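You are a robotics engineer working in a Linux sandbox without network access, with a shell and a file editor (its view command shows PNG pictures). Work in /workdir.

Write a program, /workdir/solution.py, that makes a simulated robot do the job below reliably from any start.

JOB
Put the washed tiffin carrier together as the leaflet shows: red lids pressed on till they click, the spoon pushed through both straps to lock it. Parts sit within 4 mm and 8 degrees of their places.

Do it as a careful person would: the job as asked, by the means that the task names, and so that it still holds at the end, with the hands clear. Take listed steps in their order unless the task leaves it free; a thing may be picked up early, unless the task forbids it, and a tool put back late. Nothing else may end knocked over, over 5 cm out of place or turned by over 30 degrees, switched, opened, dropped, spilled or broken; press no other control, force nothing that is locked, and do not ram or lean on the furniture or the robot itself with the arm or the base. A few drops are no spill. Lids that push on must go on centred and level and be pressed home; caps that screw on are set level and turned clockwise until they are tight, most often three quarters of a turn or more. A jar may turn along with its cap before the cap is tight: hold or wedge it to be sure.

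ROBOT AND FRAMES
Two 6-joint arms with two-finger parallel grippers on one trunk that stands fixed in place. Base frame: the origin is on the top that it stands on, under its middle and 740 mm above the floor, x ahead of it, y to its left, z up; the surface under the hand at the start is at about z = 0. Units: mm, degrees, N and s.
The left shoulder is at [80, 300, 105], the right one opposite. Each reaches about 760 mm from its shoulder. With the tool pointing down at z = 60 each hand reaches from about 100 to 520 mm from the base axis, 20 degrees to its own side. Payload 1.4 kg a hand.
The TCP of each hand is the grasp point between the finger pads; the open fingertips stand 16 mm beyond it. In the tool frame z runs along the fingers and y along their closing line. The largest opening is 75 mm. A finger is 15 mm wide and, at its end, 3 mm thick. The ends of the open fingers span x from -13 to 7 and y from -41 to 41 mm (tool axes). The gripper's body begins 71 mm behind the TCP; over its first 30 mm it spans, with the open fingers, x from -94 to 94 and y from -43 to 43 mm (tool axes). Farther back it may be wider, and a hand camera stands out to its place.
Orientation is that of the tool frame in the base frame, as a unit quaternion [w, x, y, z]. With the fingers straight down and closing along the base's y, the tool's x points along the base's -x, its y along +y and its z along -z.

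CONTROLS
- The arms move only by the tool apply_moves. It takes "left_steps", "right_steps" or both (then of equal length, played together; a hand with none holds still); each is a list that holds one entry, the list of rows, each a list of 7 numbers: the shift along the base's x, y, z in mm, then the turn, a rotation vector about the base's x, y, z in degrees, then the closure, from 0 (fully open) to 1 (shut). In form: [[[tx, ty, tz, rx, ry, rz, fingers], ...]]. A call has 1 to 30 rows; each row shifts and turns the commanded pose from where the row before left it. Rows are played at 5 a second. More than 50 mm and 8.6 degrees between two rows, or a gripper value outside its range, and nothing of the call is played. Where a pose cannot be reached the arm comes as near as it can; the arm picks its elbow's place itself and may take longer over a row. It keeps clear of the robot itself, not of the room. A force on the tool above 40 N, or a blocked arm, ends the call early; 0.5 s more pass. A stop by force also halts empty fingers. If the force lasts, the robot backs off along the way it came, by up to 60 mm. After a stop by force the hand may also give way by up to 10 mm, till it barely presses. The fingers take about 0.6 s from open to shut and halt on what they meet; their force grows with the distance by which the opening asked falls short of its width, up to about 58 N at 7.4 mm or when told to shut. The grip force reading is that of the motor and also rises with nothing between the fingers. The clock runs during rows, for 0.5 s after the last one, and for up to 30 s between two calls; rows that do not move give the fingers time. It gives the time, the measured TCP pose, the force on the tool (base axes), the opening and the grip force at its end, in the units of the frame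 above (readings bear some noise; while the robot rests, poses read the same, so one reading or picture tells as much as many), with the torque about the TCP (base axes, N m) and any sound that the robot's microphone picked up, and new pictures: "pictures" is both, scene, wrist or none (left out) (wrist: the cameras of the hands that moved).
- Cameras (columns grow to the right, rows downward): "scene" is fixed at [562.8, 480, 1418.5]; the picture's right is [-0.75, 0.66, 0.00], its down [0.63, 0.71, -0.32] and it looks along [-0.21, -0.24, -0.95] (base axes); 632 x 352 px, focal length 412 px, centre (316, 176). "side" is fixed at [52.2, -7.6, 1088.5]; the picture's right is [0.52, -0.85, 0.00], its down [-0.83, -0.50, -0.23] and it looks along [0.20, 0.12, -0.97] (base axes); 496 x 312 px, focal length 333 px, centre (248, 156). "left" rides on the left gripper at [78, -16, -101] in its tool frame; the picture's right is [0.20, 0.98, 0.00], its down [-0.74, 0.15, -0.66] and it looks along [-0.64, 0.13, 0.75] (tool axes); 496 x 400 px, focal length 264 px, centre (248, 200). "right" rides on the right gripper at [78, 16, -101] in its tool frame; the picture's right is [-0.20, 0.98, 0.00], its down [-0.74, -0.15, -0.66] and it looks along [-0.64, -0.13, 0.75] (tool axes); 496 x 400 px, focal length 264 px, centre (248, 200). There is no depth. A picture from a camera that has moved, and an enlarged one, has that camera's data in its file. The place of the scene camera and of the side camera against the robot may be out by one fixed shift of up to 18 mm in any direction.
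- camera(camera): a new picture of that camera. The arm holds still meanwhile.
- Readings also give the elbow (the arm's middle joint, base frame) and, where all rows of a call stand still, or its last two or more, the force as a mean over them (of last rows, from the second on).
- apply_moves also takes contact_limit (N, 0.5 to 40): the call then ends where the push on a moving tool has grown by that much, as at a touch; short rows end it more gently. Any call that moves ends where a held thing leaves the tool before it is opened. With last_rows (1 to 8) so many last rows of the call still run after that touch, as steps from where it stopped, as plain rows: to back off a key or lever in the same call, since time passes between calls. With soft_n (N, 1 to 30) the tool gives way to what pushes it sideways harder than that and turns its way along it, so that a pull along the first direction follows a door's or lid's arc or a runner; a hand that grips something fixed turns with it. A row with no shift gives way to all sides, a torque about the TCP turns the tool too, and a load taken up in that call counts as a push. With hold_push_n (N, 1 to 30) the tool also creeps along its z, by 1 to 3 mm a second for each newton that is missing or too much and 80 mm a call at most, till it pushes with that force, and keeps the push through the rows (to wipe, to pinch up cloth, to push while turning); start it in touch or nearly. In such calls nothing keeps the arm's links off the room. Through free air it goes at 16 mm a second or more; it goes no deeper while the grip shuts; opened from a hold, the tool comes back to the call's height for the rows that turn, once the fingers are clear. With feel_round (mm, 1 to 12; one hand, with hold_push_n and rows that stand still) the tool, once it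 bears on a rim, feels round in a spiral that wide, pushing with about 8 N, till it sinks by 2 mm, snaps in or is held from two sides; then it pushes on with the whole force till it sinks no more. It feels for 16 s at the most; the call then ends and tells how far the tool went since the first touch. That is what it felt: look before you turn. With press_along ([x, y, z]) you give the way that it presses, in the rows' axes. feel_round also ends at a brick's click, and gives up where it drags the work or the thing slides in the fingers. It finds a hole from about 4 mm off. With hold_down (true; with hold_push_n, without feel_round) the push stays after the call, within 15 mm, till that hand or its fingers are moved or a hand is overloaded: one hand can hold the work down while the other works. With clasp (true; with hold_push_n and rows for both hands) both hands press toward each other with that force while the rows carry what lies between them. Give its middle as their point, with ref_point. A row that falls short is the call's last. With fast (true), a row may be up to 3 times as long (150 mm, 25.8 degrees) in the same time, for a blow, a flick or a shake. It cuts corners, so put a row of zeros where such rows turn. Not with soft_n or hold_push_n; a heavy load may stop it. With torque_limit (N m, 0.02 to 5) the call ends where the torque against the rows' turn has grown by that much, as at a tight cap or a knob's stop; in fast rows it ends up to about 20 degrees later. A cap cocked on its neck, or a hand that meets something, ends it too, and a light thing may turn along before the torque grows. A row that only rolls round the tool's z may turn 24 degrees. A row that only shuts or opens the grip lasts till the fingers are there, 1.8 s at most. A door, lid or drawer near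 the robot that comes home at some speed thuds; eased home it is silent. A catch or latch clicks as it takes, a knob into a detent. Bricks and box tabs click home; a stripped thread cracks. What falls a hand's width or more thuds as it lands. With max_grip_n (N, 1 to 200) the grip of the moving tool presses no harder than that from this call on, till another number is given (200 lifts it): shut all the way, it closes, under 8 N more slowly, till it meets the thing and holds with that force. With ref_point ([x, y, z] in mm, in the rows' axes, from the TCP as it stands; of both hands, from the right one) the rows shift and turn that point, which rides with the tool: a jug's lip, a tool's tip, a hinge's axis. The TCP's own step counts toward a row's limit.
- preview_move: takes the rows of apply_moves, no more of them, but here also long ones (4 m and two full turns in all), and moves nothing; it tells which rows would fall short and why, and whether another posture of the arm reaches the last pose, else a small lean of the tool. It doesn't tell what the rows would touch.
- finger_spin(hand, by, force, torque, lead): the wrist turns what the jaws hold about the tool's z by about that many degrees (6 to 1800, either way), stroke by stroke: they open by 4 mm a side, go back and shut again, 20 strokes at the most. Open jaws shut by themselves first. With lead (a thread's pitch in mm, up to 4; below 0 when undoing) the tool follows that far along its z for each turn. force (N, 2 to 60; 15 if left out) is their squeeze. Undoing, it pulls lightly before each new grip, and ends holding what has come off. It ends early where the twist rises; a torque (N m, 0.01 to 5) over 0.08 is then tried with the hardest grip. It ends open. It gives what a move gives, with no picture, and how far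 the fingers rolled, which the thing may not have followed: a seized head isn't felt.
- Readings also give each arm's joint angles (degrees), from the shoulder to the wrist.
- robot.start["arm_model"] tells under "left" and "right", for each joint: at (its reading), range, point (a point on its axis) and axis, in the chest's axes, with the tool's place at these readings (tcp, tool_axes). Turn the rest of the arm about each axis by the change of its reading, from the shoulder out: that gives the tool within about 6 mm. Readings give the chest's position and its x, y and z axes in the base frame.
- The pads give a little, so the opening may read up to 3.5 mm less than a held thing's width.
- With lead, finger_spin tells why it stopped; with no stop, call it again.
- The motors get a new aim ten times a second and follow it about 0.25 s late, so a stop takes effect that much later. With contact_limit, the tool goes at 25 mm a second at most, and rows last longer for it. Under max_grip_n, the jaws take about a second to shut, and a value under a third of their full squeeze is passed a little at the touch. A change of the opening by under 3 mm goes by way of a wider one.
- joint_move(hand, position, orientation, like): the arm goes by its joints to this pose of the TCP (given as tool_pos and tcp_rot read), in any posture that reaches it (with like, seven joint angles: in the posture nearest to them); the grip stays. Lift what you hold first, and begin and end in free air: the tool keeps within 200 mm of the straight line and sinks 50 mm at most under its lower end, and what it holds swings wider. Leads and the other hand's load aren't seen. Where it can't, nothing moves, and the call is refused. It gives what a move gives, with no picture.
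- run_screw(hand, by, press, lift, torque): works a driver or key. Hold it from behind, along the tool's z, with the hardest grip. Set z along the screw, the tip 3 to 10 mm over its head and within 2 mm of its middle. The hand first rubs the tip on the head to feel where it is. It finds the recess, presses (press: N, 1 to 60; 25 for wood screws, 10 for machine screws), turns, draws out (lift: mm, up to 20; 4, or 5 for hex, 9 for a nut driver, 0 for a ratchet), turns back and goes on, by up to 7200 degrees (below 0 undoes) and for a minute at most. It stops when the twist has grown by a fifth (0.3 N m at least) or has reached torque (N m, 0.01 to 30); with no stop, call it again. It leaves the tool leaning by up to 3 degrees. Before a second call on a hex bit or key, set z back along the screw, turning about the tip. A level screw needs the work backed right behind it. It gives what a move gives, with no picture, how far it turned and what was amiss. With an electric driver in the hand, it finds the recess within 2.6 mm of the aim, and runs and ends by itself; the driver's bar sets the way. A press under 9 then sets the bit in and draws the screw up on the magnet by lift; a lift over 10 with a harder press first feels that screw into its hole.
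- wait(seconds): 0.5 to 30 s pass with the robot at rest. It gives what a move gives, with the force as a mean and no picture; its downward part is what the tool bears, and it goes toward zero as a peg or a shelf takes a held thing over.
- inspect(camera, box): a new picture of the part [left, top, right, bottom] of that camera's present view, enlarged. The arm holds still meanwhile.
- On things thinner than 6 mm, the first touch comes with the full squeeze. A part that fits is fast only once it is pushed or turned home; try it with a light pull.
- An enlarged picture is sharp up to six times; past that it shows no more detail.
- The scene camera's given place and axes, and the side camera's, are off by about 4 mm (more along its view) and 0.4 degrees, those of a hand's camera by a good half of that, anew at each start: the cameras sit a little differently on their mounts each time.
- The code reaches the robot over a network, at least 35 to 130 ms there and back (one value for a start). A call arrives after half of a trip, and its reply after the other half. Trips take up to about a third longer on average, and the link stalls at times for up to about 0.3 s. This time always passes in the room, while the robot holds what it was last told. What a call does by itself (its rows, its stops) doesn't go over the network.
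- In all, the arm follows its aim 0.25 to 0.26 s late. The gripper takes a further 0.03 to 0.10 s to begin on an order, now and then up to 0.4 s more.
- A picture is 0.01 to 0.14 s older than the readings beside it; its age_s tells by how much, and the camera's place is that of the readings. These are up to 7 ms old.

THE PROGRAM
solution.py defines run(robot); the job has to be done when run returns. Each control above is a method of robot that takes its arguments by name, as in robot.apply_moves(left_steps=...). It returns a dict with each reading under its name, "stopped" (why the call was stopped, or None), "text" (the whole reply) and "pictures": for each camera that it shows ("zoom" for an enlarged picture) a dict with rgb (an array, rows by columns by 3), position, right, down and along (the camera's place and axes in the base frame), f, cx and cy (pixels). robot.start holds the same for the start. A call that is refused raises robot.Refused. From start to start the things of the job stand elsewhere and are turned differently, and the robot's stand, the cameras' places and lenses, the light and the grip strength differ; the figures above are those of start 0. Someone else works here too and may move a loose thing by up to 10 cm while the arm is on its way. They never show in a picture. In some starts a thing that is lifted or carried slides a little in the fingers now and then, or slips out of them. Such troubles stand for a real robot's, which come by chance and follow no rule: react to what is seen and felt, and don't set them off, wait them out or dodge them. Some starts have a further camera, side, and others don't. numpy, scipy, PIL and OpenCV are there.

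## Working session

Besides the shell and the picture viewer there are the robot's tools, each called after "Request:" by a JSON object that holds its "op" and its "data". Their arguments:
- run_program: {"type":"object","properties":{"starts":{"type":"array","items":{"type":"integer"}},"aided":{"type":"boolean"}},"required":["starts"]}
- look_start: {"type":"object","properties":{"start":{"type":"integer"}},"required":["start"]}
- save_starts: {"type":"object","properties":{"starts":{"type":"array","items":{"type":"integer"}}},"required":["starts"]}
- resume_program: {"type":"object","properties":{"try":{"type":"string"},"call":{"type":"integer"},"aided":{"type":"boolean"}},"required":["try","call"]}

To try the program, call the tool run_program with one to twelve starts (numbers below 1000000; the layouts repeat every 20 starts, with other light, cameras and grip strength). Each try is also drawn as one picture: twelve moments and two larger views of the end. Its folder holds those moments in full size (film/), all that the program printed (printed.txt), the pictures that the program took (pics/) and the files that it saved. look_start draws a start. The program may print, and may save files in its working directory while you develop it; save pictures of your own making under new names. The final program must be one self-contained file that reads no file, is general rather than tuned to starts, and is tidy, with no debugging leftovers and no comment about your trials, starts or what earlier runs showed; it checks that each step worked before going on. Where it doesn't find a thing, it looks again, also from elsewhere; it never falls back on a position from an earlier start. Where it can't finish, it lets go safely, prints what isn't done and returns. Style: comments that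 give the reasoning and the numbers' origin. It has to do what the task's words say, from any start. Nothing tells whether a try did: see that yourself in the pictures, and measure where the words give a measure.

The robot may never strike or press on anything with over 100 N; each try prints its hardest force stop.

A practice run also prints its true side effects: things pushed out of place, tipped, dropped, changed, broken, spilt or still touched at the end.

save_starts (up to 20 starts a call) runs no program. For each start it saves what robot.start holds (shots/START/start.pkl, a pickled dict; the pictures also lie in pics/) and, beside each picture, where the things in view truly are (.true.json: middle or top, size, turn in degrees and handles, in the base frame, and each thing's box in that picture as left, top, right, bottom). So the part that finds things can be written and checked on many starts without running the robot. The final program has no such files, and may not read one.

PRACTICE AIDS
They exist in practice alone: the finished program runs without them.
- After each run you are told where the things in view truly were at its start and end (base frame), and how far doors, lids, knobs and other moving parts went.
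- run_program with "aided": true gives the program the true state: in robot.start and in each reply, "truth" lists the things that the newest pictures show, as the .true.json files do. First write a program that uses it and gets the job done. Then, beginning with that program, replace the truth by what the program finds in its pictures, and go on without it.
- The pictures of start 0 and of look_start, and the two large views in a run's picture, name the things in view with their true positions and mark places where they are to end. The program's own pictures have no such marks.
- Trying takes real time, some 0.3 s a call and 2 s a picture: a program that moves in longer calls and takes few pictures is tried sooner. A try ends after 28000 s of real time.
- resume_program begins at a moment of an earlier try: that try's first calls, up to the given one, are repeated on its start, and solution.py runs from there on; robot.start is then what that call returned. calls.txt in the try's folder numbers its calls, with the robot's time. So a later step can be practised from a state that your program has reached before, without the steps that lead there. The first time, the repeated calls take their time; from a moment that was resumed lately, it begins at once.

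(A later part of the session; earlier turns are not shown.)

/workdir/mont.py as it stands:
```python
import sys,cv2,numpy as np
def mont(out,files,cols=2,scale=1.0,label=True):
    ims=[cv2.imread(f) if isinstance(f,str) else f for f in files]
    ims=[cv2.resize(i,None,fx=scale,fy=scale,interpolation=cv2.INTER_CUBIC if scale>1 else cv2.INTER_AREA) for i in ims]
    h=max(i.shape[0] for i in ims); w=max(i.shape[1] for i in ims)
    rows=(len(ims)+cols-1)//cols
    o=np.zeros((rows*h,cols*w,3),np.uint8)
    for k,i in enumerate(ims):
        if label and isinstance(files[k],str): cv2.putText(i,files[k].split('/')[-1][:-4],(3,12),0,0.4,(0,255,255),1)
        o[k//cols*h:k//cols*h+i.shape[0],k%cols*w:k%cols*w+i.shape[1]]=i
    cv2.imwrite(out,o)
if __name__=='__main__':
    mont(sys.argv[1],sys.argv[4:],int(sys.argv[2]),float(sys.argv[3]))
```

```bash
cd /workdir && cat src/d_kinds.py src/d_planning0.py src/z_debug.py; cat e9.py
```

```text
# ======================================================================================
# The kinds of parts, and the ways to take hold of them
# ======================================================================================

FINGER_END = np.array([(7, 0, 16), (-5, 0, 16)], float)  # the two corners of a fingertip


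def pinch(x, y, low, heading, tilt):
    """The tool's pose that has the pads at x, y and the fingers' lowest corner at the level `low`."""
    turn = hand_turn(heading, tilt)
    pad = carry(turn, (0, 0, 9))
    return shifted(turn, (x - pad[0], y - pad[1], low - carry(turn, FINGER_END)[:, 2].min()))


class Kind:
    """A kind of thing.

    It looks the same after a turn by `period` (0 if it is round), and its edges at the height
    `level` make up its outline from above. `grips` are tool poses in its axes, each with a cost
    (mm of clearance worth giving for it); between the pads it is `width` wide, or `thinnest`.
    """

    def __init__(self, name, shape, period, level=0.0, width=0.0, grips=(), colour=None, thinnest=None):
        self.name, self.shape, self.period, self.level = name, shape, period, level
        self.width, self.thinnest, self.colour = width, thinnest or width, colour
        self.flat = np.ptp(shape.bounds[:, 1]) < 4
        self.turns = np.array([upright(0, 0, 0, yaw) for yaw in range(0, 360, period or 12)])
        self.grips = np.array([grip for grip, _ in grips])
        self.costs = np.array([cost for _, cost in grips])
        self.balls = balls_round(shape, 5.0) if grips else None
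        self.height = shape.bounds[1, 2]
        self.radius = norm(shape.points[:, :2]).max(initial=0)
        points, tangents, labels = shape.edges_seen_from(np.array([1.0, 1.0, 1e5]))
        top, radii = (np.abs(points[:, 2] - level) < 1.3) & (np.abs(tangents[:, 2]) < 0.1), norm(points[:, :2])
        self.circle = top.any() and np.ptp(radii[top]) < 3.5
        if self.circle:
            top &= radii > radii[top].max() - 0.5  # an inner edge may be lost in glare
        self.plan, self.plan_tangents, self.plan_labels = points[top] * (1, 1, 0), tangents[top], labels[top]

    def fills(self, opening):
        """Whether shut fingers that stop at this opening hold the thing; the pads give by up to 3.5 mm."""
        return max(self.thinnest - 4.5, 0.8) < opening < self.width + 4

    def covers(self, points):
        """Which of these points lie above or below the thing."""
        low, high = self.shape.bounds[:, :2]
        return norm(points[:, :2]) < high[1] if self.circle else ((points[:, :2] > low) & (points[:, :2] < high)).all(axis=1)


def round_grips(*lows):
    return [(pinch(0, 0, low, 0, tilt), abs(tilt - 15) / 25 + extra)
            for low, extra in lows for tilt in (-20, -10, 0, 10, 20, 30, 38, 46)]


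def rim_grips(height):
    """Across the wall. A tilted fin lies less far along the curved wall than an upright one."""
    middle = (TIN_RADIUS + TIN_INSIDE) / 2
    return [(pinch(middle * np.cos(np.radians(angle)), middle * np.sin(np.radians(angle)), height - 17, angle + way, tilt),
             abs(tilt - 28) / 10)
            for angle in range(30, 151, 12) for way in (-90, 90) for tilt in (10, 20, 28, 36, 44)]


def strap_grips():
    return [(pinch((STRAP_IN + STRAP_OUT) / 2, 0, 150, heading, tilt), abs(tilt - 30) / 20)
            for heading in (-90, 90) for tilt in (0, 10, 20, 30, 40, 50)]


def divider_grips():
    return [(pinch(x, 0, DIVIDER_HEIGHT - 10, 0, tilt), abs(x) / 20 + abs(tilt - 15) / 25)
            for x in (-30, -26, -22, -18, -10, 0, 12) for tilt in (0, 7, 10, 13, 16, 20, 26, 34, 42)]


def bar_grips():
    """The bar is round, so the hand may also lean round it, which takes the wrist away from a wall."""
    bar = pose((0, 0, 48))
    return [(bar @ pose(turn=(roll, 0, 0)) @ inverse(bar) @ pinch(x, 0, 37, 0, tilt), abs(x) / 10 + abs(tilt - 25) / 25 + abs(roll) / 7)
            for x, roll in ((-24, 0), (-12, 0), (0, 0), (12, 0), (0, -14), (0, 14)) for tilt in (0, 10, 20, 28, 36, 44, 52)]


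def spoon_grips():
    """Across the bowl, which stays outside the straps; from behind it, the camera looks along the shaft.

    Grips across the shaft serve to move it, the shallow ones where it lies flat on the table.
    """
    bowl = [(pinch(SPOON_BOWL + 2, 0, -6.5, heading, tilt), abs(tilt - 25) / 25 + extra)
            for heading, extra in ((180, 0), (0, 4)) for tilt in (-10, 0, 10, 18, 26, 34, 42)]
    return bowl + [(pinch(x, 0, low, heading, tilt), abs(x - 5) / 60 + abs(tilt) / 40 + extra) for x in (-45, -20, 5)
                   for heading in (0, 180) for low, tilt, extra in ((-5.5, 0, 0), (-5.5, 15, 0), (-6.5, 30, 0), (-2, 0, 1.5))]


# Hue, its spread (degrees) and least saturation.
RED, ORANGE, YELLOW, GREEN = (358, 14, 0.35), (23, 12, 0.35), (45, 12, 0.45), (125, 35, 0.25)

FRAME = Kind("frame", frame_shape(), 180, 7.7, STRAP_OUT - STRAP_IN, strap_grips())
TWO_WELL_TIN = Kind("two-well tin", well_tin_shape(), 180, WELL_TIN, 2.6, rim_grips(WELL_TIN))
GROOVED_TIN = Kind("deep tin", deep_tin_shape(), 180, DEEP_TIN, 2.6, rim_grips(DEEP_TIN))
POT = Kind("pot", pot_shape(), 0, POT_HEIGHT, 45, round_grips((POT_HEIGHT - 14, 0), (POT_HEIGHT - 9, 1.5)))
POT_LID = Kind("red lid", pot_lid_shape(), 0, POT_LID_HEIGHT, 52, round_grips((2.5, 0)), RED)
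LONG_DIVIDER = Kind("long divider", divider_shape(104, True), 180, DIVIDER_HEIGHT, 3, divider_grips(), GREEN)
SHORT_DIVIDER = Kind("short divider", divider_shape(92, False), 180, DIVIDER_HEIGHT, 3, divider_grips(), ORANGE)
FLAT_LID = Kind("flat lid", lid_shape(55.5, 0, 2, 7.8, 4.5, 12.8, 14), 0, 2, 15.6, round_grips((4.5, 0)))
KNOB_LID = Kind("knobbed lid", lid_shape(60.5, TIN_FOOT, 8, 15.6, 9.4, 19.6, 21), 0, 8, 31.2, round_grips((10.5, 0)))
HANDLE = Kind("handle", handle_shape(), 180, 4, 16, bar_grips())
SPOON = Kind("spoon", spoon_shape(), 360, 1, 27, spoon_grips(), thinnest=9)
HOLDER, RESTS = Kind("holder", holder_shape(), 180), Kind("spoon rests", rests_shape(), 360)
CREAM_TRAY = Kind("cream tray", tray_shape(165, 190), 180, TRAY_RIM)
YELLOW_TRAY = Kind("yellow tray", tray_shape(165, 170), 180, TRAY_RIM, colour=YELLOW)
ROOM = Kind("room", room_shape(), 360)

# ======================================================================================
# Keeping clear: the arm as balls, the room as solids, and ways between them
# ======================================================================================

FINGERS = {side: finger_shape(side) for side in BOTH}
PALMS = {side: palm_shape(side) for side in BOTH}
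# The fingertips go into tight places and are covered finely, the rest more loosely.
FINGER_BALLS = np.vstack([balls_round(solid, slack) for solid, slack in zip(FINGERS[1].solids, (1.6, 3.5, 7.0))])
PALM_BALLS = {side: np.vstack([balls_round(solid, 7.0) for solid in PALMS[side].solids]) for side in BOTH}
MM_PER_DEGREE = np.array([8.0, 8.0, 7.0, 4.5, 3.2, 2.5])  # how far each joint swings the far end of the hand
CLEAR = 30.0  # clearances are worked out up to this
ROOMY = 24.0  # with this much the arm may go at full pace
AMPLE = 8.0  # close to the parts, more clearance than this is no better
HOPELESS = -3.0  # the balls stand out of the hand by 2 to 7 mm, so a slight overlap need not be a touch


def link_rods(side, joints):
    """End points and radii of upper arm, elbow, forearm, wrist link and the motor of joint 5.

    The forearm is set off by 60 mm, and that motor stands out by 100 mm along its axis.
    """
    shoulder, elbow, knuckle, wrist, _ = arm_points(side, joints)
    axis = unit(np.cross(UP, (wrist - arm_foot(side)) * [1, 1, 0]))
    along, bend = unit(knuckle - elbow), np.radians(ELBOW_STRAIGHT)
    bump = elbow + 60 * (np.sin(bend) * along + np.cos(bend) * np.cross(along, axis))
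    motor = wrist + 72 * np.cross(unit(wrist - knuckle), axis)
    return [(shoulder, elbow, 46.0), (elbow, bump, 55.0), (bump, knuckle, 40.0), (knuckle, wrist, 42.0), (wrist, motor, 43.0)]


class Obstacles:
    """Solids in the base frame, sorted out by their bounds before any exact distance is taken."""

    def __init__(self, solids):
        self.solids = list(solids)
        self.low, self.high = np.array([solid.bounds for solid in self.solids]).transpose(1, 0, 2)

    def clearance(self, middles, radii):
        """For each of several sets of balls, the least gap to anything."""
        gaps = np.full(middles.shape[:2], CLEAR)
        reach = radii + CLEAR
        low, high = (middles - reach[:, None]).transpose(2, 0, 1), (middles + reach[:, None]).transpose(2, 0, 1)
        near = ((low.min(axis=2).T[:, None] < self.high) & (high.max(axis=2).T[:, None] > self.low)).all(axis=2)
        for index in np.flatnonzero(near.any(axis=0)):
            sets = np.flatnonzero(near[:, index])
            close = np.ones((len(sets), len(radii)), bool)
            for axis in range(3):
                close &= (low[axis, sets] < self.high[index, axis]) & (high[axis, sets] > self.low[index, axis])
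            which, ball = np.nonzero(close)
            if len(ball):
                gap = self.solids[index].distance(middles[sets[which], ball]) - radii[ball]
                gaps[sets[which], ball] = np.minimum(gaps[sets[which], ball], gap)
        return gaps.min(axis=1)


class Reach:
    """What one arm can do among obstacles, with a given opening and load (balls in the tool's axes).

    Joint angles are meant as the arm reads them; `offsets` and `mount` turn them into the true pose.
    `shunned` are postures in which the arm has met something that the solids don't show.
    """

    def __init__(self, side, offsets, mount, solids, opening, load=None, shunned=()):
        self.side, self.offsets, self.mount, self.shunned = side, offsets, mount, shunned
        self.obstacles = Obstacles(solids)
        fingers = [FINGER_BALLS * (1, s, 1, 1) + (0, s * opening / 2, 0, 0) for s in BOTH]
        self.balls = np.vstack(fingers + [PALM_BALLS[side]] + ([] if load is None else [load]))
        # The wrist motor is always close to the forearm; what sticks out may swing into the own arm.
        self.outer = norm(self.balls[:, :3] - (-44, 0, -166)) > 110

    def joints(self, tools):
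        return joints_for(self.side, inverse(self.mount) @ tools) - self.offsets

    def tools(self, joints):
        return self.mount @ tool_pose(self.side, joints + self.offsets)

    def room(self, joints):
        return np.minimum(joint_room(joints), joint_room(joints + self.offsets))

    def clearance(self, joints):
        """The least gap (mm) between arm, hand or load and anything else, for a stack of postures."""
        return np.concatenate([self._clearance(joints[k:k + 100]) for k in range(0, len(joints), 100)] + [[]])

    def _clearance(self, joints):
        hand = carry(self.tools(joints), self.balls[:, :3])
        gap = self.obstacles.clearance(hand, self.balls[:, 3])
        rods = link_rods(self.side, joints + self.offsets)
        shares = [np.linspace(0.45, 1, 5), np.array([1.0]), np.linspace(0.15, 1, 7), np.array([1.0]), np.array([0.5, 1.0])]
        links = np.concatenate([a[:, None] + share[:, None] * (b - a)[:, None]
                                for (a, b, _), share in zip(rods, shares)], axis=1)
        radii = np.concatenate([[rod[2]] * len(share) for rod, share in zip(rods, shares)])
        gap = np.minimum(gap, self.obstacles.clearance(carry(self.mount, links), radii))
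        outer, sizes = hand[:, self.outer][:, ::3], self.balls[self.outer, 3][::3]
        for (a, b, radius), spare in ((rods[0], 15), (rods[2], -10)):
            own = segment_gap(outer, a[:, None], b[:, None]) - sizes - radius - spare
            gap = np.minimum(gap, own.min(axis=1))
        for posture in self.shunned:
            gap = np.minimum(gap, norm((joints - posture) * MM_PER_DEGREE) / 2.5 - 2)
        # Near joint 1's axis a small step of the wrist would swing the whole arm round.
        return np.minimum(gap, norm((rods[3][1] - arm_foot(self.side))[:, :2]) - 70)

    def ease(self, tools):
        """For rows of tool poses: the least clearance along each row, less a toll near the joints' limits.

        An elbow that is nearly straight has to swing far for a small step, which makes the hand unsteady.
        """
        joints = self.joints(tools)
        room, bend = self.room(joints).min(axis=1), joints[..., 2].min(axis=1) - JOINT_LOW[2]
        gaps = np.where(room > 1, 1.5 * AMPLE, -np.inf)
        for k in range(tools.shape[1]):
            alive = gaps > HOPELESS
            gaps[alive] = np.minimum(gaps[alive], self.clearance(joints[alive, k]))
        return np.where(gaps > HOPELESS, gaps - np.maximum(1.5 * (5 - room), (22 - bend) / 3).clip(0), -np.inf)

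    def lead(self, start):
        """Postures that lead out of a tight place, along the straight line of the tool with most room."""
        if self.clearance(start[None])[0] >= ROOMY:
            return [start]
        ways = unit([way for way in itertools.product((-1, 0, 1), (-1, 0, 1), (0, 1)) if any(way)])
        tool = self.tools(start)
        flat = upright(0, 0, 0, yaw_of(tool))[:3, :3]
        joints = self.joints(np.array([[shifted(tool, flat @ way * far) for far in range(10, 170, 10)] for way in ways]))
        gaps = np.full(joints.shape[:2], -np.inf)
        within = self.room(joints) > 1
        gaps[within] = self.clearance(joints[within])
        least = np.minimum.accumulate(gaps, axis=1)
        worths = np.minimum(least, 12) + np.minimum(gaps, ROOMY + 2) / 2 - np.arange(gaps.shape[1]) / 20
        way, far = np.unravel_index(np.argmax(worths), worths.shape)
        if not np.isfinite(worths[way, far]):
            return [start]
        return [start, *joints[way, far % 7:far + 1:7]]

    def route(self, start, goal):
        """Postures that lead from start to goal in straight joint moves, or None."""
        ends = self.clearance(np.array([start, goal]))
        if self.clearance(np.linspace(start, goal, int(norm((goal - start) * MM_PER_DEGREE) / 10) + 3)).min() >= min(ends.min(), ROOMY) - 1 > 8:
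            return [start, goal]
        first, last = self.lead(start), self.lead(goal)
        middle = self.way(first[-1], last[-1], ROOMY) or self.way(first[-1], last[-1], 10.0)
        return middle and first[:-1] + middle + last[-2::-1]

    def way(self, start, goal, margin):
        """Postures that lead from start to goal with a margin, or None.

        Two trees of free moves grow toward each other. Next to its ends, which may lie in tight
        places, the way needs only as much room as these have.
        """
        ends = np.array([start, goal])
        tight = self.clearance(ends)
        tight = np.minimum(0.8 * tight, tight - 1)

        def free_part(a, b):
            """How much of the move from a to b is free (0 to 1)."""
            shares = np.linspace(0, 1, int(norm((b - a) * MM_PER_DEGREE) / 14) + 2)[1:]
            for first in range(0, len(shares), 24):
                joints = a + shares[first:first + 24, None] * (b - a)
                needed = (tight + 0.1 * norm((joints[:, None] - ends) * MM_PER_DEGREE)).min(axis=1)
                blocked = np.flatnonzero(self.clearance(joints) < np.minimum(needed, margin))
                if len(blocked):
                    return shares[first + blocked[0] - 1] if first + blocked[0] else 0.0
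            return 1.0

        def grow(tree, aim):
            branch = min(tree, key=lambda chain: norm((chain[-1] - aim) * MM_PER_DEGREE))
            share = free_part(branch[-1], aim)
            if share > 0:
                tree.append(branch + [branch[-1] + (share if share == 1 else 0.8 * share) * (aim - branch[-1])])
            return share

        rng = np.random.default_rng(0)
        trees, aim = ([[start]], [[goal]]), goal
        for attempt in range(600):
            first, second = trees[attempt % 2], trees[1 - attempt % 2]
            if grow(first, aim) > 0 and grow(second, first[-1][-1]) == 1:
                chain = trees[0][-1] + trees[1][-1][-2::-1]
                break
            spread = rng.choice([60, 150, 300]) / MM_PER_DEGREE
            aim = second[rng.integers(len(second))][-1] + rng.normal(size=6) * spread
            aim = np.clip(aim, JOINT_LOW + 2 + np.abs(self.offsets), JOINT_HIGH - 2 - np.abs(self.offsets))
        else:
            return None
        for _ in range(12 if len(chain) > 2 else 0):  # cut corners
            (i, j), (u, v) = np.sort(rng.choice(len(chain) - 1, 2, replace=False)), rng.random(2)
            a, b = chain[i] + u * (chain[i + 1] - chain[i]), chain[j] + v * (chain[j + 1] - chain[j])
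            if free_part(a, b) == 1:
                chain = chain[:i + 1] + [a, b] + chain[j + 1:]
        short, at = [chain[0]], 0
        while at < len(chain) - 1:
            at = next(k for k in range(len(chain) - 1, at, -1) if k == at + 1 or free_part(chain[at], chain[k]) == 1)
            short.append(chain[at])
        return short

# ---------------- development only ----------------
import resource, pickle, time, sys, traceback
np.set_printoptions(suppress=True, linewidth=200, precision=2)
LOG = open('log.txt', 'w'); STATE = dict(n=0, t=0.0, pic=0)
def say(*a): print(f"[{STATE['n']} {STATE['t']:.0f}s]", *a, file=LOG, flush=True)
class Spy:
    def __init__(s, r): s.r = r; s.start = r.start; s.Refused = r.Refused; s.truth = r.start.get('truth')
    def __getattr__(s, name):
        def call(**k):
            STATE['n'] += 1; reply = getattr(s.r, name)(**k); STATE['t'] = reply.get('time_s', STATE['t'])
            if reply.get('truth'): s.truth = reply['truth']
            odd = {a: b for a, b in reply.items() if b is not None and not (a.startswith(('left_', 'right_', 'chest')) or a in ('text', 'time_s', 'pictures', 'truth') or 'joints allow' in a or 'times; it' in a or a in ('taken', 'head pan, tilt', 'stops so far'))}
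            if odd: say('  reply', str(odd)[:300])
            return reply
        return call
_snap = Cell.snap
def snap(self, name, box=None):
    p = _snap(self, name, box); p.n = STATE['n']; p.name = name; STATE['pic'] += 1; p.pic = STATE['pic']; return p
Cell.snap = snap
_see = Cell.see
def see(self, picture, camera, part, *a, **k):
    guess = self.belief.relative(part, camera)[0]; doubt = self.belief.doubt(part, camera); blockers = self.blockers(camera, part); before = part.local
    t = time.process_time(); global fit_pose; fits = []; plain = fit_pose
    def spy(*a, **k): f = plain(*a, **k); fits.append(f); return f
    fit_pose = spy
    try: fit = _see(self, picture, camera, part, *a, **k)
    finally: fit_pose = plain
    f = fit or max((f for f in fits if f), key=lambda f: f.score, default=None); n = getattr(picture, 'n', 0)
    say(f"  see {n} {part.kind.name}:", 'OK' if fit else 'NO', *[f and f"{f.support:.2f}/{f.surprise:.0f}/{f.count}" for f in fits], f and step_between(guess, f.in_camera).round(1), 'sd', np.sqrt(np.diag(doubt))[:3].round(1))
    STATE.setdefault('sees', []).append(dict(n=n, pic=getattr(picture, 'pic', 0), cam=getattr(picture, 'name', None), joints={a.name: a.joints for a in self.arms}, part=self.parts.index(part) if part in self.parts else -1, pose=part.pose, info=f and f.information, kind=part.kind.name, guess=guess, doubt=doubt, found=f and f.in_camera, ok=bool(fit), f=picture.f, centre=picture.centre, blockers=[(describe(s), T) for s, T in blockers], guessed=Outline(picture, part.shape, guess, blockers).pixels.astype(np.float32), pixels=f and Outline(picture, part.shape, f.in_camera, blockers).pixels.astype(np.float32), matched=f and f.matched))
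    with open('sees.pkl', 'ab') as out: pickle.dump(STATE['sees'].pop(), out)
    return fit
Cell.see = see
def shapes_by_name():
    d = {k: v.shape for k, v in globals().items() if isinstance(v, Kind)}
    d.update({f'F{s}': FINGERS[s] for s in BOTH}); d.update({f'P{s}': PALMS[s] for s in BOTH}); d['RAIL'] = RAIL; return d
def describe(s):
    if isinstance(s, Placed): return next((k for k, v in shapes_by_name().items() if v is s.inner), None), s.frame
    return ('rod', s.a, s.b, s.radius) if isinstance(s, Rod) else (None, None)
_glide = Cell.glide
def glide(self, arm, tool, point=(0, 0, 0), *a, **k):
    r = _glide(self, arm, tool, point, *a, **k); s, t = arm.miss(tool, point)
    say(f"    glide {arm.name[0]} z={carry(tool, point)[2]:.1f} miss", s.round(1), round(norm(t), 1), 'F', arm.force.round(0), r or ''); return r
Cell.glide = glide
def show_truth(cell, part):
    for x in cell.robot.truth or ():
        if norm(np.array(x['centre'][:2]) - part.place[:2]) < 12 and abs(x['foot_top_z'][0] - part.place[2]) < 8: say('   truth', x['name'], x['centre'], x['yaw'], x['tilt'], x['foot_top_z'], 'belief', part.place, round(yaw_of(part.pose), 1))
def traced(cls, name):
    plain = getattr(cls, name)
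    def call(self, arm, *a, **k):
        save_state(self)
        say(name.upper(), arm.name, getattr(getattr(a[0], 'kind', None), 'name', '') if a else ''); part = arm.held
        r = plain(self, arm, *a, **k)
        if name == 'place': show_truth(self, part)
        if name == 'pick': say('   width', arm.width)
        return r
    setattr(cls, name, call)
for _n in ('pick', 'place'): traced(Handling, _n)
def save_state(cell):
    with open(f'state_{STATE["n"]:04d}.pkl', 'wb') as out: pickle.dump(dump(cell), out)
def dump(cell):
    nodes = cell.belief.nodes; ix = lambda n: None if n is None else nodes.index(n)
    return dict(cov=cell.belief.covariance, nodes=[(type(n).__name__, getattr(getattr(n, 'kind', None), 'name', None), ix(n.parent), n.local, getattr(n, 'errors', None), getattr(n, 'home', None)) for n in nodes],
                parts=[ix(p) for p in cell.parts], trays=[ix(p) for p in cell.trays], missing=[ix(p) for p in cell.missing], room=cell.room.local,
                arms=[(a.aim, a.sag, a.opening, ix(a.held)) for a in cell.arms], joints=[a.joints for a in cell.arms], widths=[a.width for a in cell.arms],
                confirmed=[ix(p) for p in cell.parts if p.confirmed], lenses={k: (v.f, v.centre, v.frame, v.rgb.shape) for k, v in cell.lenses.items()})
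def restore(cell, d):
    kinds = {v.name: v for v in globals().values() if isinstance(v, Kind)}; nodes = cell.belief.nodes
    while len(nodes) > sum(n[1] is None for n in d['nodes']): nodes.pop(); cell.posts.pop('side'); cell.lenses.pop('side')
    while len(nodes) < len(d['nodes']) and d['nodes'][len(nodes)][1] is None: cell.posts['side'] = cell.belief.add(Node(None, np.eye(4)), *np.zeros(6))
    n = nodes[-1].slot.stop; cell.belief.covariance = cell.belief.covariance[:n, :n]
    cell.everything = [cell.belief.add(Part(kinds[k], None, np.eye(4)), *np.zeros(6)) for _, k, *_ in d['nodes'][len(nodes):]]
    for n, (_, _, parent, local, errors, home) in zip(nodes, d['nodes']):
        if errors is not None: n.errors, n.home = errors, home; n.set_joints(n.joints)
        else: n.parent, n.local = None if parent is None else nodes[parent], local
    cell.belief.covariance = d['cov']; cell.parts, cell.trays, cell.missing = ([nodes[k] for k in d[key]] for key in ('parts', 'trays', 'missing')); cell.room = Part(ROOM, cell.trays[0], d['room'])
    for a, (aim, sag, opening, held) in zip(cell.arms, d['arms']): a.aim, a.sag, a.opening, a.held = aim, sag, opening, None if held is None else nodes[held]
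    for a, q, w in zip(cell.arms, d.get('joints', ()), d.get('widths', ())): a.links.set_joints(q); a.width = w
    for k in d.get('confirmed', d['parts']): nodes[k].confirmed = True
    for k, (f, c, T, shape) in d.get('lenses', {}).items(): cell.lenses[k] = Picture(dict(rgb=np.zeros(shape, np.uint8), f=f, cx=c[0] + .5, cy=c[1] + .5, position=T[:3, 3], right=T[:3, 0], down=T[:3, 1], along=T[:3, 2]))
_put = Job.put
def put(self, seat):
    for part in self.parts if STATE.get('resumed') else ():
        if part.kind is seat.kind and part.parent is seat.base and norm(part.place - seat.pose[:3, 3]) < 18: seat.part = part; return part
    save_state(self); say('PUT', seat.kind.name, 'cpu', round(time.process_time()), 'MB', resource.getrusage(0).ru_maxrss // 1024); return _put(self, seat)
Job.put = put
def resumed(robot, run, call):
    class Start:
        start = pickle.load(open(f'/workdir/shots/{int(run.split("start")[1]) % 20}/start.pkl', 'rb'))
    cell = Job(Start); restore(cell, pickle.load(open(f'/workdir/runs/{run}/state_{call:04d}.pkl', 'rb')))
    cell.robot = Spy(robot); STATE.update(n=call, resumed=True)
    return cell, next(p for p in cell.parts if p.kind is FRAME)
_run = run
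def run(robot):
    try: _run(Spy(robot))
    except Exception: say(traceback.format_exc()); print(traceback.format_exc()[-300:])
```

```bash
cd /workdir && cat src/d_tracking.py src/b_shapes1.py
```

```text
# ======================================================================================
# Where things are: a tree of poses, with one Kalman filter for all their errors
#
# The arms' readings are off by several degrees, and the cameras sit loosely on their mounts.
# These errors stay put, so each picture of a part also teaches the filter about the arm.
# ======================================================================================


def variances(*sigmas):
    return np.diag(np.square(np.array(sigmas, float)))


def passed_down(local):
    """How a small step of a pose shows in the axes of another that is fixed to it at `local`."""
    turn, result = local[:3, :3].T, np.zeros((6, 6))
    result[:3, :3] = result[3:, 3:] = turn
    result[:3, 3:] = turn @ np.radians(np.cross(np.eye(3), local[:3, 3])).T
    return result


class Node:
    """A pose relative to a parent (None: the base frame). Its error is a step in its own axes."""

    def __init__(self, parent, local):
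        self.parent, self.local, self.slot = parent, local, None

    @property
    def pose(self):
        return self.local if self.parent is None else self.parent.pose @ self.local

    @property
    def place(self):
        return self.pose[:3, 3]

    def own_sway(self):
        return np.eye(6)

    def correct(self, step):
        self.local = nudged(self.local, step)

    def rides_on(self, other):
        return self is other or (self.parent is not None and self.parent.rides_on(other))


class Links(Node):
    """The tool's pose from the joints. The errors: six joint offsets, and the arm's shift and tilt on its foot."""

    def __init__(self, side, joints):
        self.parent, self.slot, self.side = None, None, side
        self.home, self.errors = joints, np.zeros(11)
        self.set_joints(joints)

    def set_joints(self, joints):
        self.joints = joints
        trials = self.errors + np.vstack([np.zeros(11), 0.01 * np.eye(11)])
        mounts = np.tile(np.eye(4), (len(trials), 1, 1))
        mounts[:, :3, :3] = rotation(np.pad(trials[:, 9:], ((0, 0), (0, 1))))
        # The readings are truest where the hand starts, so the shift counts from there.
        homes = mounts @ tool_pose(self.side, self.home + trials[:, :6])
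        mounts = shifted(mounts, trials[:, 6:9] + tool_pose(self.side, self.home)[:3, 3] - homes[:, :3, 3])
        tools = mounts @ tool_pose(self.side, joints + trials[:, :6])
        self.offsets, self.mount, self.local = self.errors[:6], mounts[0], tools[0]
        steps = inverse(tools[0]) @ tools[1:]
        self._sway = np.hstack([steps[:, :3, 3], rotation_vector(steps)]).T / 0.01

    def own_sway(self):
        return self._sway

    def correct(self, step):
        self.errors = self.errors + step
        self.set_joints(self.joints)


class Part(Node):
    def __init__(self, kind, parent, local):
        super().__init__(parent, local)
        self.kind, self.shape = kind, kind.shape
        self.confirmed = False  # whether a hand's camera has seen it from close by
        self.seat = None  # where it was last left

    @property
    def solid(self):
        return Placed(self.shape, self.pose)

    @property
    def lineage(self):
        """The part, and one after the other the parts that it stands on."""
        return [self] + (self.parent.lineage if isinstance(self.parent, Part) else [])

    @property
    def footing(self):
        return self.lineage[-1]


class Belief:
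    """The joint uncertainty of all nodes."""

    def __init__(self):
        self.nodes, self.covariance = [], np.zeros((0, 0))

    def add(self, node, *sigmas):
        size = len(self.covariance)
        node.slot = slice(size, size + len(sigmas))
        self.covariance = np.pad(self.covariance, (0, len(sigmas)))
        self.nodes.append(node)
        self.loosen(node, variances(*sigmas))
        return node

    def loosen(self, node, covariance):
        self.covariance[node.slot, node.slot] += covariance

    def sway(self, node):
        """The step of a node's pose in the base frame for each error of the state."""
        if node is None:
            return np.zeros((6, len(self.covariance)))
        result = passed_down(node.local) @ self.sway(node.parent)
        if node.slot:
            result[:, node.slot] += node.own_sway()
        return result

    def relative(self, node, base):
        """A node's pose in the axes of another, and the sway of that."""
        local = node.pose if base is None else inverse(base.pose) @ node.pose
        return local, self.sway(node) - passed_down(local) @ self.sway(base)

    def doubt(self, node, base):
        sway = self.relative(node, base)[1]
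        return sway @ self.covariance @ sway.T

    def learn(self, node, base, found, information, doubt):
        """Take in a fit of a node's relative pose that was made with `doubt` as its prior."""
        local, sway = self.relative(node, base)
        cross = self.covariance @ sway.T
        change = cross @ np.linalg.solve(doubt, step_between(local, found))
        self.covariance -= cross @ np.linalg.solve(np.eye(6) + information @ doubt, information) @ cross.T
        self.covariance = (self.covariance + self.covariance.T) / 2
        for other in self.nodes:
            other.correct(change[other.slot])

    def assume(self, node, base, local, information):
        """Take in that a node stands at this relative pose."""
        doubt = self.doubt(node, base) + 1e-6 * np.eye(6)
        present = self.relative(node, base)[0]
        step = doubt @ np.linalg.solve(np.eye(6) + information @ doubt, information @ step_between(present, local))
        self.learn(node, base, nudged(present, step), information, doubt)

    def transform(self, node, rows):
        """Replace a node's errors by this blend of all errors."""
        self.covariance[node.slot] = rows @ self.covariance
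        self.covariance[:, node.slot] = self.covariance @ rows.T

    def hand_over(self, node, parent):
        """From now on the node moves with this parent."""
        node.local, sway = self.relative(node, parent)
        node.parent = parent
        self.transform(node, sway)

    def reset(self, node, parent, local, *sigmas):
        """Forget where a node was."""
        node.parent, node.local = parent, local
        self.transform(node, np.zeros((6, len(self.covariance))))
        self.loosen(node, variances(*sigmas))

    def fade(self, node, kept, sigmas):
        """Let a small error partly give way to a fresh one of this size."""
        rows = np.zeros((6, len(self.covariance)))
        rows[:, node.slot] = kept * np.eye(6)
        self.transform(node, rows)
        node.local = nudged(np.eye(4), kept * step_between(np.eye(4), node.local))
        self.loosen(node, (1 - kept ** 2) * variances(*sigmas))

# ======================================================================================
# The parts, the room and the hand. All measures are in mm and were taken from close-up
# pictures. A part's origin is the middle of its foot, and its x runs along the strap line.
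# ======================================================================================

BOTH = (-1, 1)
STRAP_IN, STRAP_OUT, STRAP_TOP = 65.3, 68.0, 184.0
WINDOW_LOW, WINDOW_HIGH = 167.0, 173.0
TIN_RADIUS, TIN_INSIDE = 60.0, 57.4
TIN_FOOT, TIN_FLOOR = 5.0, 4.0  # the narrow foot that nests in the tier below; the floor's level
WELL_TIN, DEEP_TIN = 48.0, 57.0  # heights
WELL = 29.5  # the two wells lie this far to either side of the strap line
POT_HEIGHT, POT_LID_HEIGHT, POT_LID_SKIRT = 30.0, 10.5, 7.0
DIVIDER_HEIGHT, GROOVE_TOP = 28.0, 30.0
TRAY_FLOOR, TRAY_RIM, SPOON_REST = 4.0, 10.0, 11.0


def frame_shape():
    shape = Shape(Tube(59.9, 0, 7.5), Tube(58.6, 3.8, 7.5, floor=True))
    shape.circle(60.3, 7.7, "ring").circle(58.3, 7.7, "ring").circle(60.3, 0, "ring")
    for end in BOTH:
        xs = (end * STRAP_IN, end * STRAP_OUT)
        for x in xs:
            shape.line((x, -10, 4), (x, -10, 176), (x, -5, STRAP_TOP), (x, 5, STRAP_TOP), (x, 10, 176), (x, 10, 4),
                       label="strap")
            shape.line(*[(x, y, z) for y, z in ((-6, WINDOW_LOW), (6, WINDOW_LOW), (6, WINDOW_HIGH),
                                                (-6, WINDOW_HIGH), (-6, WINDOW_LOW))], label="window", spacing=1.5)
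        for side in BOTH:
            shape.line((end * 60, side * 10, 4), (end * STRAP_OUT, side * 10, 4), label="foot", spacing=1.5)
        shape.box(xs, (-10, 10), (0, WINDOW_LOW)).box(xs, (-10, -6), (166, 174)).box(xs, (6, 10), (166, 174))
        tip = np.vstack([corners(xs, (-10, 10), (WINDOW_HIGH, 176)), corners(xs, (-5, 5), [STRAP_TOP])])
        shape.solid(Hull(tip, -0.15))
    return shape


def tin_shape(height):
    """A tin with a pair of prongs on either side, which ride down the straps."""
    shape = Shape(Tube(TIN_RADIUS - 0.4, TIN_FOOT + 0.2, height - 0.15, floor=False),
                  Tube(TIN_INSIDE + 0.3, TIN_FLOOR - 0.5, height - 0.15, floor=True))
    shape.circle(TIN_RADIUS, height, "rim").circle(TIN_INSIDE, height, "rim")
    shape.circle(55.2, 2.5, "floor", spacing=6).circle(TIN_RADIUS, TIN_FOOT, "wall", spacing=6)
    shape.flank((0, 0, TIN_FOOT + 1), (0, 0, height - 1), TIN_RADIUS, "wall")
    for end, side in itertools.product(BOTH, BOTH):
        shape.block((end * 58.7, end * 73), (side * 12.3, side * 14.7), (height - 14, height - 6), "prong", 2)
    return shape


def well_tin_shape():
    shape = tin_shape(WELL_TIN)
    for side in BOTH:
        shape.circle(24.7, 5.5, "inner", (0, side * WELL), 4).circle(26.5, 5.5, "inner", (0, side * WELL), 4)
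    return shape


def deep_tin_shape():
    """Each groove is two cheeks with a stop between them; the long divider's lie on the strap line."""
    shape = tin_shape(DEEP_TIN)
    for yaw, mouth in ((0, 46), (90, 40), (180, 46), (270, 40)):
        groove = Shape().box((mouth + 7.2, 57), (-2.2, 2.2), (TIN_FLOOR, GROOVE_TOP))
        for side in BOTH:
            groove.block((mouth, 57), (side * 2.2, side * 4.6), (TIN_FLOOR, GROOVE_TOP), "inner")
        shape.include(groove, upright(0, 0, 0, yaw))
    return shape


def pot_shape():
    shape = Shape(Tube(22.1, 1.7, POT_HEIGHT - 0.2, floor=True))
    shape.circle(22.5, POT_HEIGHT, "rim", spacing=2).circle(21.3, POT_HEIGHT, "rim", spacing=2)
    return shape.circle(22.5, 1.5, "wall").flank((0, 0, 2), (0, 0, POT_HEIGHT - 1), 22.5, "wall", 2)


def pot_lid_shape():
    shape = Shape(Tube(25.6, 0.1, POT_LID_HEIGHT - 0.2, roof=True))
    shape.circle(26, POT_LID_HEIGHT, "rim", spacing=2).circle(26, 0, "rim", spacing=2)
    return shape.flank((0, 0, 1), (0, 0, POT_LID_HEIGHT - 1), 26, "wall", 2)


def lid_shape(radius, low, high, knob, knob_low, knob_high, top):
    """A disc with a knob, whose upright side runs from knob_low to knob_high."""
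    shape = Shape(Tube(radius - 0.3, low + 0.1, high - 0.2, roof=True), Tube(knob - 0.3, high, knob_high - 0.1, roof=True),
                  Tube(knob - 1.6, high, top - 0.1, roof=True))
    shape.circle(radius, high, "rim").circle(radius, low, "rim")
    shape.circle(knob, knob_low, "knob", spacing=1.5).circle(knob, knob_high, "knob", spacing=1.5)
    return shape.flank((0, 0, knob_low), (0, 0, knob_high), knob, "knob", 1.5)


def divider_shape(length, notch_up):
    half, top = length / 2, DIVIDER_HEIGHT
    open_edge, shut_edge = (top, 0) if notch_up else (0, top)
    outline = [(-half, shut_edge), (half, shut_edge), (half, open_edge), (2.1, open_edge), (2.1, top / 2),
               (-2.1, top / 2), (-2.1, open_edge), (-half, open_edge), (-half, shut_edge)]
    shape = Shape().box((-half, half), (-1.5, 1.5), (shut_edge, top / 2))
    for side in BOTH:
        shape.line(*[(x, side * 1.5, z) for x, z in outline], label="rim", spacing=2)
        shape.box((side * 2.1, side * half), (-1.5, 1.5), (0, top))
    return shape


def handle_shape():
    shape = Shape(Placed(Tube(7.7, -46, 46, floor=True, roof=True), pose((0, 0, 48), (0, 90, 0))))
    shape.flank((-46, 0, 48), (46, 0, 48), 8, "bar").block((-75.5, 75.5), (-16, 16), (0, 4), "plate", shortest=5)
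    for end in BOTH:
        slot = [(63.7, -11.3), (70, -11.3), (70, 11.3), (63.7, 11.3), (63.7, -11.3)]
        shape.line(*[(end * x, y, 4) for x, y in slot], label="slot", spacing=2)
        shape.include(Shape().circle(8, 0, "bar", spacing=2), pose((end * 46, 0, 48), (0, 90, 0)))
        for side in BOTH:
            leg = [(end * 50, side * 13, 4), (end * 50, side * 13, 19), (end * 44, side * 2, 44)]
            for a, b in zip(leg, leg[1:]):
                shape.flank(a, b, 2, "leg", 5).solid(Rod(a, b, 1.6))
    return shape


SPOON_TIP, SPOON_NECK, SPOON_BOWL = -100.5, 50.0, 80.5  # along the spoon; its weight lies short of the neck
SHAFT = 2.0  # its thickness


def spoon_shape():
    """The spoon's x runs along the middle of its shaft, from the tip to the bowl."""
    shape, edge = Shape(), [(SPOON_TIP, 0), (SPOON_TIP, 2), (-96.5, 4.5), (15, 4.5), (61, 3)]
    for side, face in itertools.product(BOTH, BOTH):
        shape.line(*[(x, side * y, face * SHAFT / 2) for x, y in edge], label="shaft")
    shape.solid(Hull([(x, side * y, face * SHAFT / 2) for x, y in edge for side in BOTH for face in BOTH], -0.15))
    angles = np.linspace(0, 2 * np.pi, 37)
    ring = np.column_stack([19.6 * np.cos(angles), 13.25 * np.sin(angles), 0 * angles])
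    shape.line(*(ring + (SPOON_BOWL, 0, 2)), label="bowl").oval((SPOON_BOWL, 0, -0.5), (20.3, 13.3, 3.6), "bowl")
    levels = [size * ring[::2] + (SPOON_BOWL, 0, z) for size, z in ((0.98, 1.7), (0.96, -1.4), (0.5, -3.4))]
    return shape.solid(Hull(np.vstack(levels)))


def finger_shape(side):
    """One finger, with y = 0 at its pad: a flat fin that is straight on the camera's side."""
    sections = [(16, -5, 3), (-14, -34, 8), (-37, -62, 17.5), (-44, -94, 20.5), (-56, -94, 25.5), (-72, -94, 25.5)]
    rings = [corners((7, far), (0, side * thickness), [z]) for z, far, thickness in sections]
    return Shape(*[Hull(np.vstack(rings[a:b])) for a, b in ((0, 2), (1, 3), (2, 6))])


def finger_edges(opening, side):
    """What a hand's own camera sees of its fingers; the two differ a little at their roots."""
    shape = Shape()
    outer = {-1: [(6, 25.3, -55.9), (6.1, 25.2, -64)], 1: [(5.6, 23.6, -50.8), (4.6, 24.6, -71)]}
    inner = [(5, 0, 12.9), (-5.1, 0, 12.8), (-20, 0.2, -4), (-36.7, 1.4, -22), (-49.4, 2.3, -36)]
    for finger in BOTH:
        for edge in ([(6, 0, 12.9), (6, 2.7, 12.9), (6.2, 7.5, -14.1)] + outer[finger], inner):
            shape.line(*[(x, side * finger * (opening / 2 + y), z) for x, y, z in edge], label="finger")
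    return shape


def camera_mount(side):
    """The hand camera's pose in the tool's axes, as the robot's description gives it."""
    axes = [[0.2031 * side, -0.7384, -0.6431], [0.9792, 0.1534 * side, 0.133 * side], [0, -0.6567, 0.7542]]
    return pose((78, -16.3 * side, -101), Rotation.from_matrix(axes).as_matrix())


RAIL = Hull(corners((-94, 12), (-43, 43), (-86, -66)))


def palm_shape(side):
    """The rail, the motors and the camera on its stalk."""
    camera = (84, -16 * side, -110)
    shape = Shape(RAIL).box((-94, -73), (-30, 30), (-100, -82))
    return shape.solid(Rod((-44, 0, -110), (-44, 0, -166), 35), Rod((-20, 0, -114), camera, 6), Rod(camera, camera, 17))


def holder_shape():
    """The two cheeks between which a divider stands."""
    return Shape().box((-20, 20), (1.8, 6), (0, 11)).box((-20, 20), (-6, -1.8), (0, 11))


def rests_shape():
    """The two blocks on which the spoon lies, in the spoon's axes."""
    zs = (-SPOON_REST, -SHAFT / 2)
    return Shape().box((-63, -57), (-15, 15), zs).box((52, 58), (-15, 15), zs)


def tray_shape(x, y):
    """A tray that reaches this far from its middle; its corners are rounded."""
    shape = Shape().box((-x, x), (-y, y), (0, TRAY_FLOOR))
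    for side in BOTH:
        for inward in (0, 3):
            shape.line(*corners([side * (x - inward)], (20 - y, y - 20), [TRAY_RIM]), label="rim", spacing=10)
            shape.line(*corners((20 - x, x - 20), [side * (y - inward)], [TRAY_RIM]), label="rim", spacing=10)
        shape.box((side * (x - 4), side * x), (-y, y), (0, TRAY_RIM)).box((-x, x), (side * (y - 4), side * y), (0, TRAY_RIM))
    return shape


# The work corner, from the middle of the leaflet's foot: the leaflet (A3, leaning back by 25
# degrees), the three walls, the table's free edge, and the point midway between the two trays.
# The corner is told from the trays, so the side walls are taken 10 mm nearer than they are.
LEAFLET = np.array([(0, -210, 0), (0, 210, 0), (125, 210, 268), (125, -210, 268)], float)
WALL_AHEAD, WALL_ASIDE, TABLE_EDGE = 200.0, 590.0, -620.0
BETWEEN_TRAYS = np.array([-180.0, -10.0, 0.0])


def room_shape():
    far = 2000
    shape = Shape(Hull(np.vstack([LEAFLET, LEAFLET * (1, 1, 0) + (10, 0, 0)]), -0.15))
    shape.box((-far, far), (-far, far), (-100, 0)).box((WALL_AHEAD, far), (-far, far), (0, far))
    for side in BOTH:
        shape.box((-far, far), (side * WALL_ASIDE, side * far), (0, far))
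    return shape


# The robot refuses moves that come within these zones round its own pole and the arms' feet.
KEEP_OUT = [Rod((0, 0, 60), (-110, 0, 540), 46)] + [
    Hull(np.vstack([Shape().circle(55, 110, "", (60, 300 * side), 20).points, corners((14, 106), (190 * side, 410 * side), (0, 40))]))
    for side in BOTH]


def stand_solids():
    """The robot's camera pole, which leans back, and the arms' feet, in the base frame."""
    solids = [Tube(52, 0, 40, roof=True), Rod((0, 0, 0), (0, 0, 100), 40), Rod((0, 0, 60), (-110, 0, 540), 28)]
    for side in BOTH:
        solids += [Hull(corners((24, 96), (side * 200, side * 400), (0, 20))),
                   Tube(45, 0, 60, roof=True, at=(60, side * 300))]
    return solids
```

```bash
cd /workdir && cat hz.py vs.py lg.sh; ls runs/027_start52 | head -80; sed -n 450,462p runs/027_start52/calls.txt | cut -c1-600
```

```text
# offline harness: from hz import *; cell = load('017_start0', 435)
import glob, pickle, os
_cwd = os.getcwd(); os.makedirs('/workdir/tmp/h', exist_ok=True); os.chdir('/workdir/tmp/h')
exec(''.join(open(f).read() for f in sorted(glob.glob('/workdir/src/[a-z]_*.py'))), globals())
os.chdir(_cwd)
def say(*a): print(*a)
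class Fake:
    Refused = Exception; truth = None
    def __init__(s, n): s.start = pickle.load(open(f'/workdir/shots/{n % 20}/start.pkl', 'rb'))
def load(run, call, keep=False):
    cell = Job(Fake(int(run.split('start')[1])))
    restore(cell, pickle.load(open(f'/workdir/runs/{run}/state_{call:04d}.pkl', 'rb')))
    if not keep:
        for a in cell.arms: a.links.set_joints(REST)
    return cell
def part_of(cell, kind, k=0): return [p for p in cell.parts if p.kind is kind][k]
def sees(run):
    f = open(f'/workdir/runs/{run}/sees.pkl', 'rb'); R = []
    while True:
        try: R.append(pickle.load(f))
        except EOFError: return R
def goto(cell, run, n, R={}):
    """set the arms as at picture n; returns picture, arm"""
    R[run] = R.get(run) or sees(run); r = next(r for r in R[run] if r['n'] == n)
    files = [p for p in sorted(glob.glob(f'/workdir/runs/{run}/pics/*.png'), key=lambda p: int(os.path.basename(p).split('_')[0])) if not os.path.basename(p).startswith('000')]
    for a in cell.arms:
        moved = norm((r['joints'][a.name] - a.joints) * MM_PER_DEGREE)
        if moved > 1.5: a.links.set_joints(r["joints"][a.name]); cell.belief.fade(a.tool, np.exp(-(moved + 20) / 300), WOBBLE * np.interp(180 - lean_of(a.links.pose), (35, 60), (1, 3.5)))
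        a.links.set_joints(r['joints'][a.name])
    p = Picture(dict(rgb=cv2.imread(files[r['pic'] - 1])[..., ::-1], f=r['f'], cx=r['centre'][0] + .5, cy=r['centre'][1] + .5, position=(0, 0, 0), right=(1, 0, 0), down=(0, 1, 0), along=(0, 0, 1))); p.n = n
    return p, next(a for a in cell.arms if a.name == r['cam'])
def draw(cell, p, arm, parts, box=None, s=4, g=1.0):
    x0, y0, x1, y1 = box or (0, 0, p.width, p.height)
    im = cv2.resize(p.rgb[y0:y1, x0:x1, ::-1], None, fx=s, fy=s, interpolation=cv2.INTER_CUBIC); im = (255 * (im / 255.) ** g).astype(np.uint8)
    for k, part in enumerate(parts):
        for q in Outline(p, part.shape, cell.belief.relative(part, arm.camera)[0], cell.blockers(arm.camera, part)).pixels:
            cv2.circle(im, tuple((((q + .5 - (x0, y0)) * s - .5) * 16).round().astype(int).tolist()), 14, [(0, 255, 0), (255, 128, 0), (0, 0, 255), (255, 0, 255), (0, 255, 255)][k % 5], -1, cv2.LINE_AA, 4)
    return im
def show(ims, c=2):
    from mont import mont
    if os.path.exists('/workdir/tmp/a.png'): os.remove('/workdir/tmp/a.png')
    mont('/workdir/tmp/a.png', ims, min(c, len(ims)))
# vs.py run n1 n2 ... : draw the logged fits (green matched, red unmatched; blue = guess when no fit) -> tmp/a.png
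import sys,glob,pickle,cv2,numpy as np,os
from mont import mont
d=glob.glob(f'/workdir/runs/{sys.argv[1]}*')[0]; f=open(d+'/sees.pkl','rb'); R=[]
while True:
    try: R.append(pickle.load(f))
    except EOFError: break
files=[p for p in sorted(glob.glob(d+'/pics/*.png'),key=lambda p:int(os.path.basename(p).split('_')[0])) if not os.path.basename(p).startswith('000')]
s=float(os.environ.get('S',1.5)); ims=[]
for n in map(int,sys.argv[2:]):
    rs=[r for r in R if r['n']==n]
    if not rs: continue
    im=cv2.resize(cv2.imread(files[rs[0]['pic']-1]),None,fx=s,fy=s,interpolation=cv2.INTER_CUBIC)
    for r in rs if not os.environ.get('RAW') else ():
        if r['pixels'] is not None:
            for p,m in zip(r['pixels'],r['matched']): cv2.circle(im,tuple((((p+.5)*s-.5)*16).round().astype(int).tolist()),9,(0,255,0) if m>.5 else (0,0,255),-1,cv2.LINE_AA,4)
        if not r['ok']:
            for p in r['guessed']: cv2.circle(im,tuple((((p+.5)*s-.5)*16).round().astype(int).tolist()),9,(255,128,0),-1,cv2.LINE_AA,4)
    cv2.putText(im,str(n),(3,14),0,.5,(0,255,255)); ims.append(im)
if os.path.exists('/workdir/tmp/a.png'): os.remove('/workdir/tmp/a.png')
mont('/workdir/tmp/a.png',ims,min(int(os.environ.get('C',2)),len(ims)))
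#!/bin/bash
# lg.sh run [from call] [to call] : compact log
d=$(ls -d /workdir/runs/$1* | head -1)
awk -v a=${2:-0} -v b=${3:-99999} '{n=substr($1,2)+0; if ($1 ~ /^\[/ && n>=a && n<=b) print}' $d/log.txt | sed -E -e 's/  */ /g' -e 's/\[ /[/g' -e 's/ \]/]/g' -e 's/^\[([0-9]*) [0-9]*s\]/\1/' -e 's/(\.[0-9]{2})[0-9]{3,}/\1/g' | cut -c1-${W:-170}
calls.txt
film
film.png
log.txt
pics
printed.txt
sees.pkl
solution.py
state_0051.pkl
state_0072.pkl
state_0100.pkl
state_0118.pkl
state_0170.pkl
state_0193.pkl
state_0221.pkl
state_0239.pkl
state_0265.pkl
state_0282.pkl
state_0310.pkl
state_0328.pkl
state_0361.pkl
state_0381.pkl
state_0428.pkl
state_0447.pkl
state_0477.pkl
state_0489.pkl
state_0500.pkl
state_0512.pkl
state_0541.pkl
state_0559.pkl
state_0570.pkl
state_0800.pkl
450 577.1 s apply_moves
451 580.5 s apply_moves
452 581.5 s wait
453 581.6 s camera
454 582.8 s apply_moves
455 583.8 s apply_moves
456 584.7 s apply_moves
457 585.5 s apply_moves
458 586.3 s apply_moves
459 587.1 s apply_moves
460 588.4 s apply_moves
461 589.7 s apply_moves
462 591.0 s apply_moves
```

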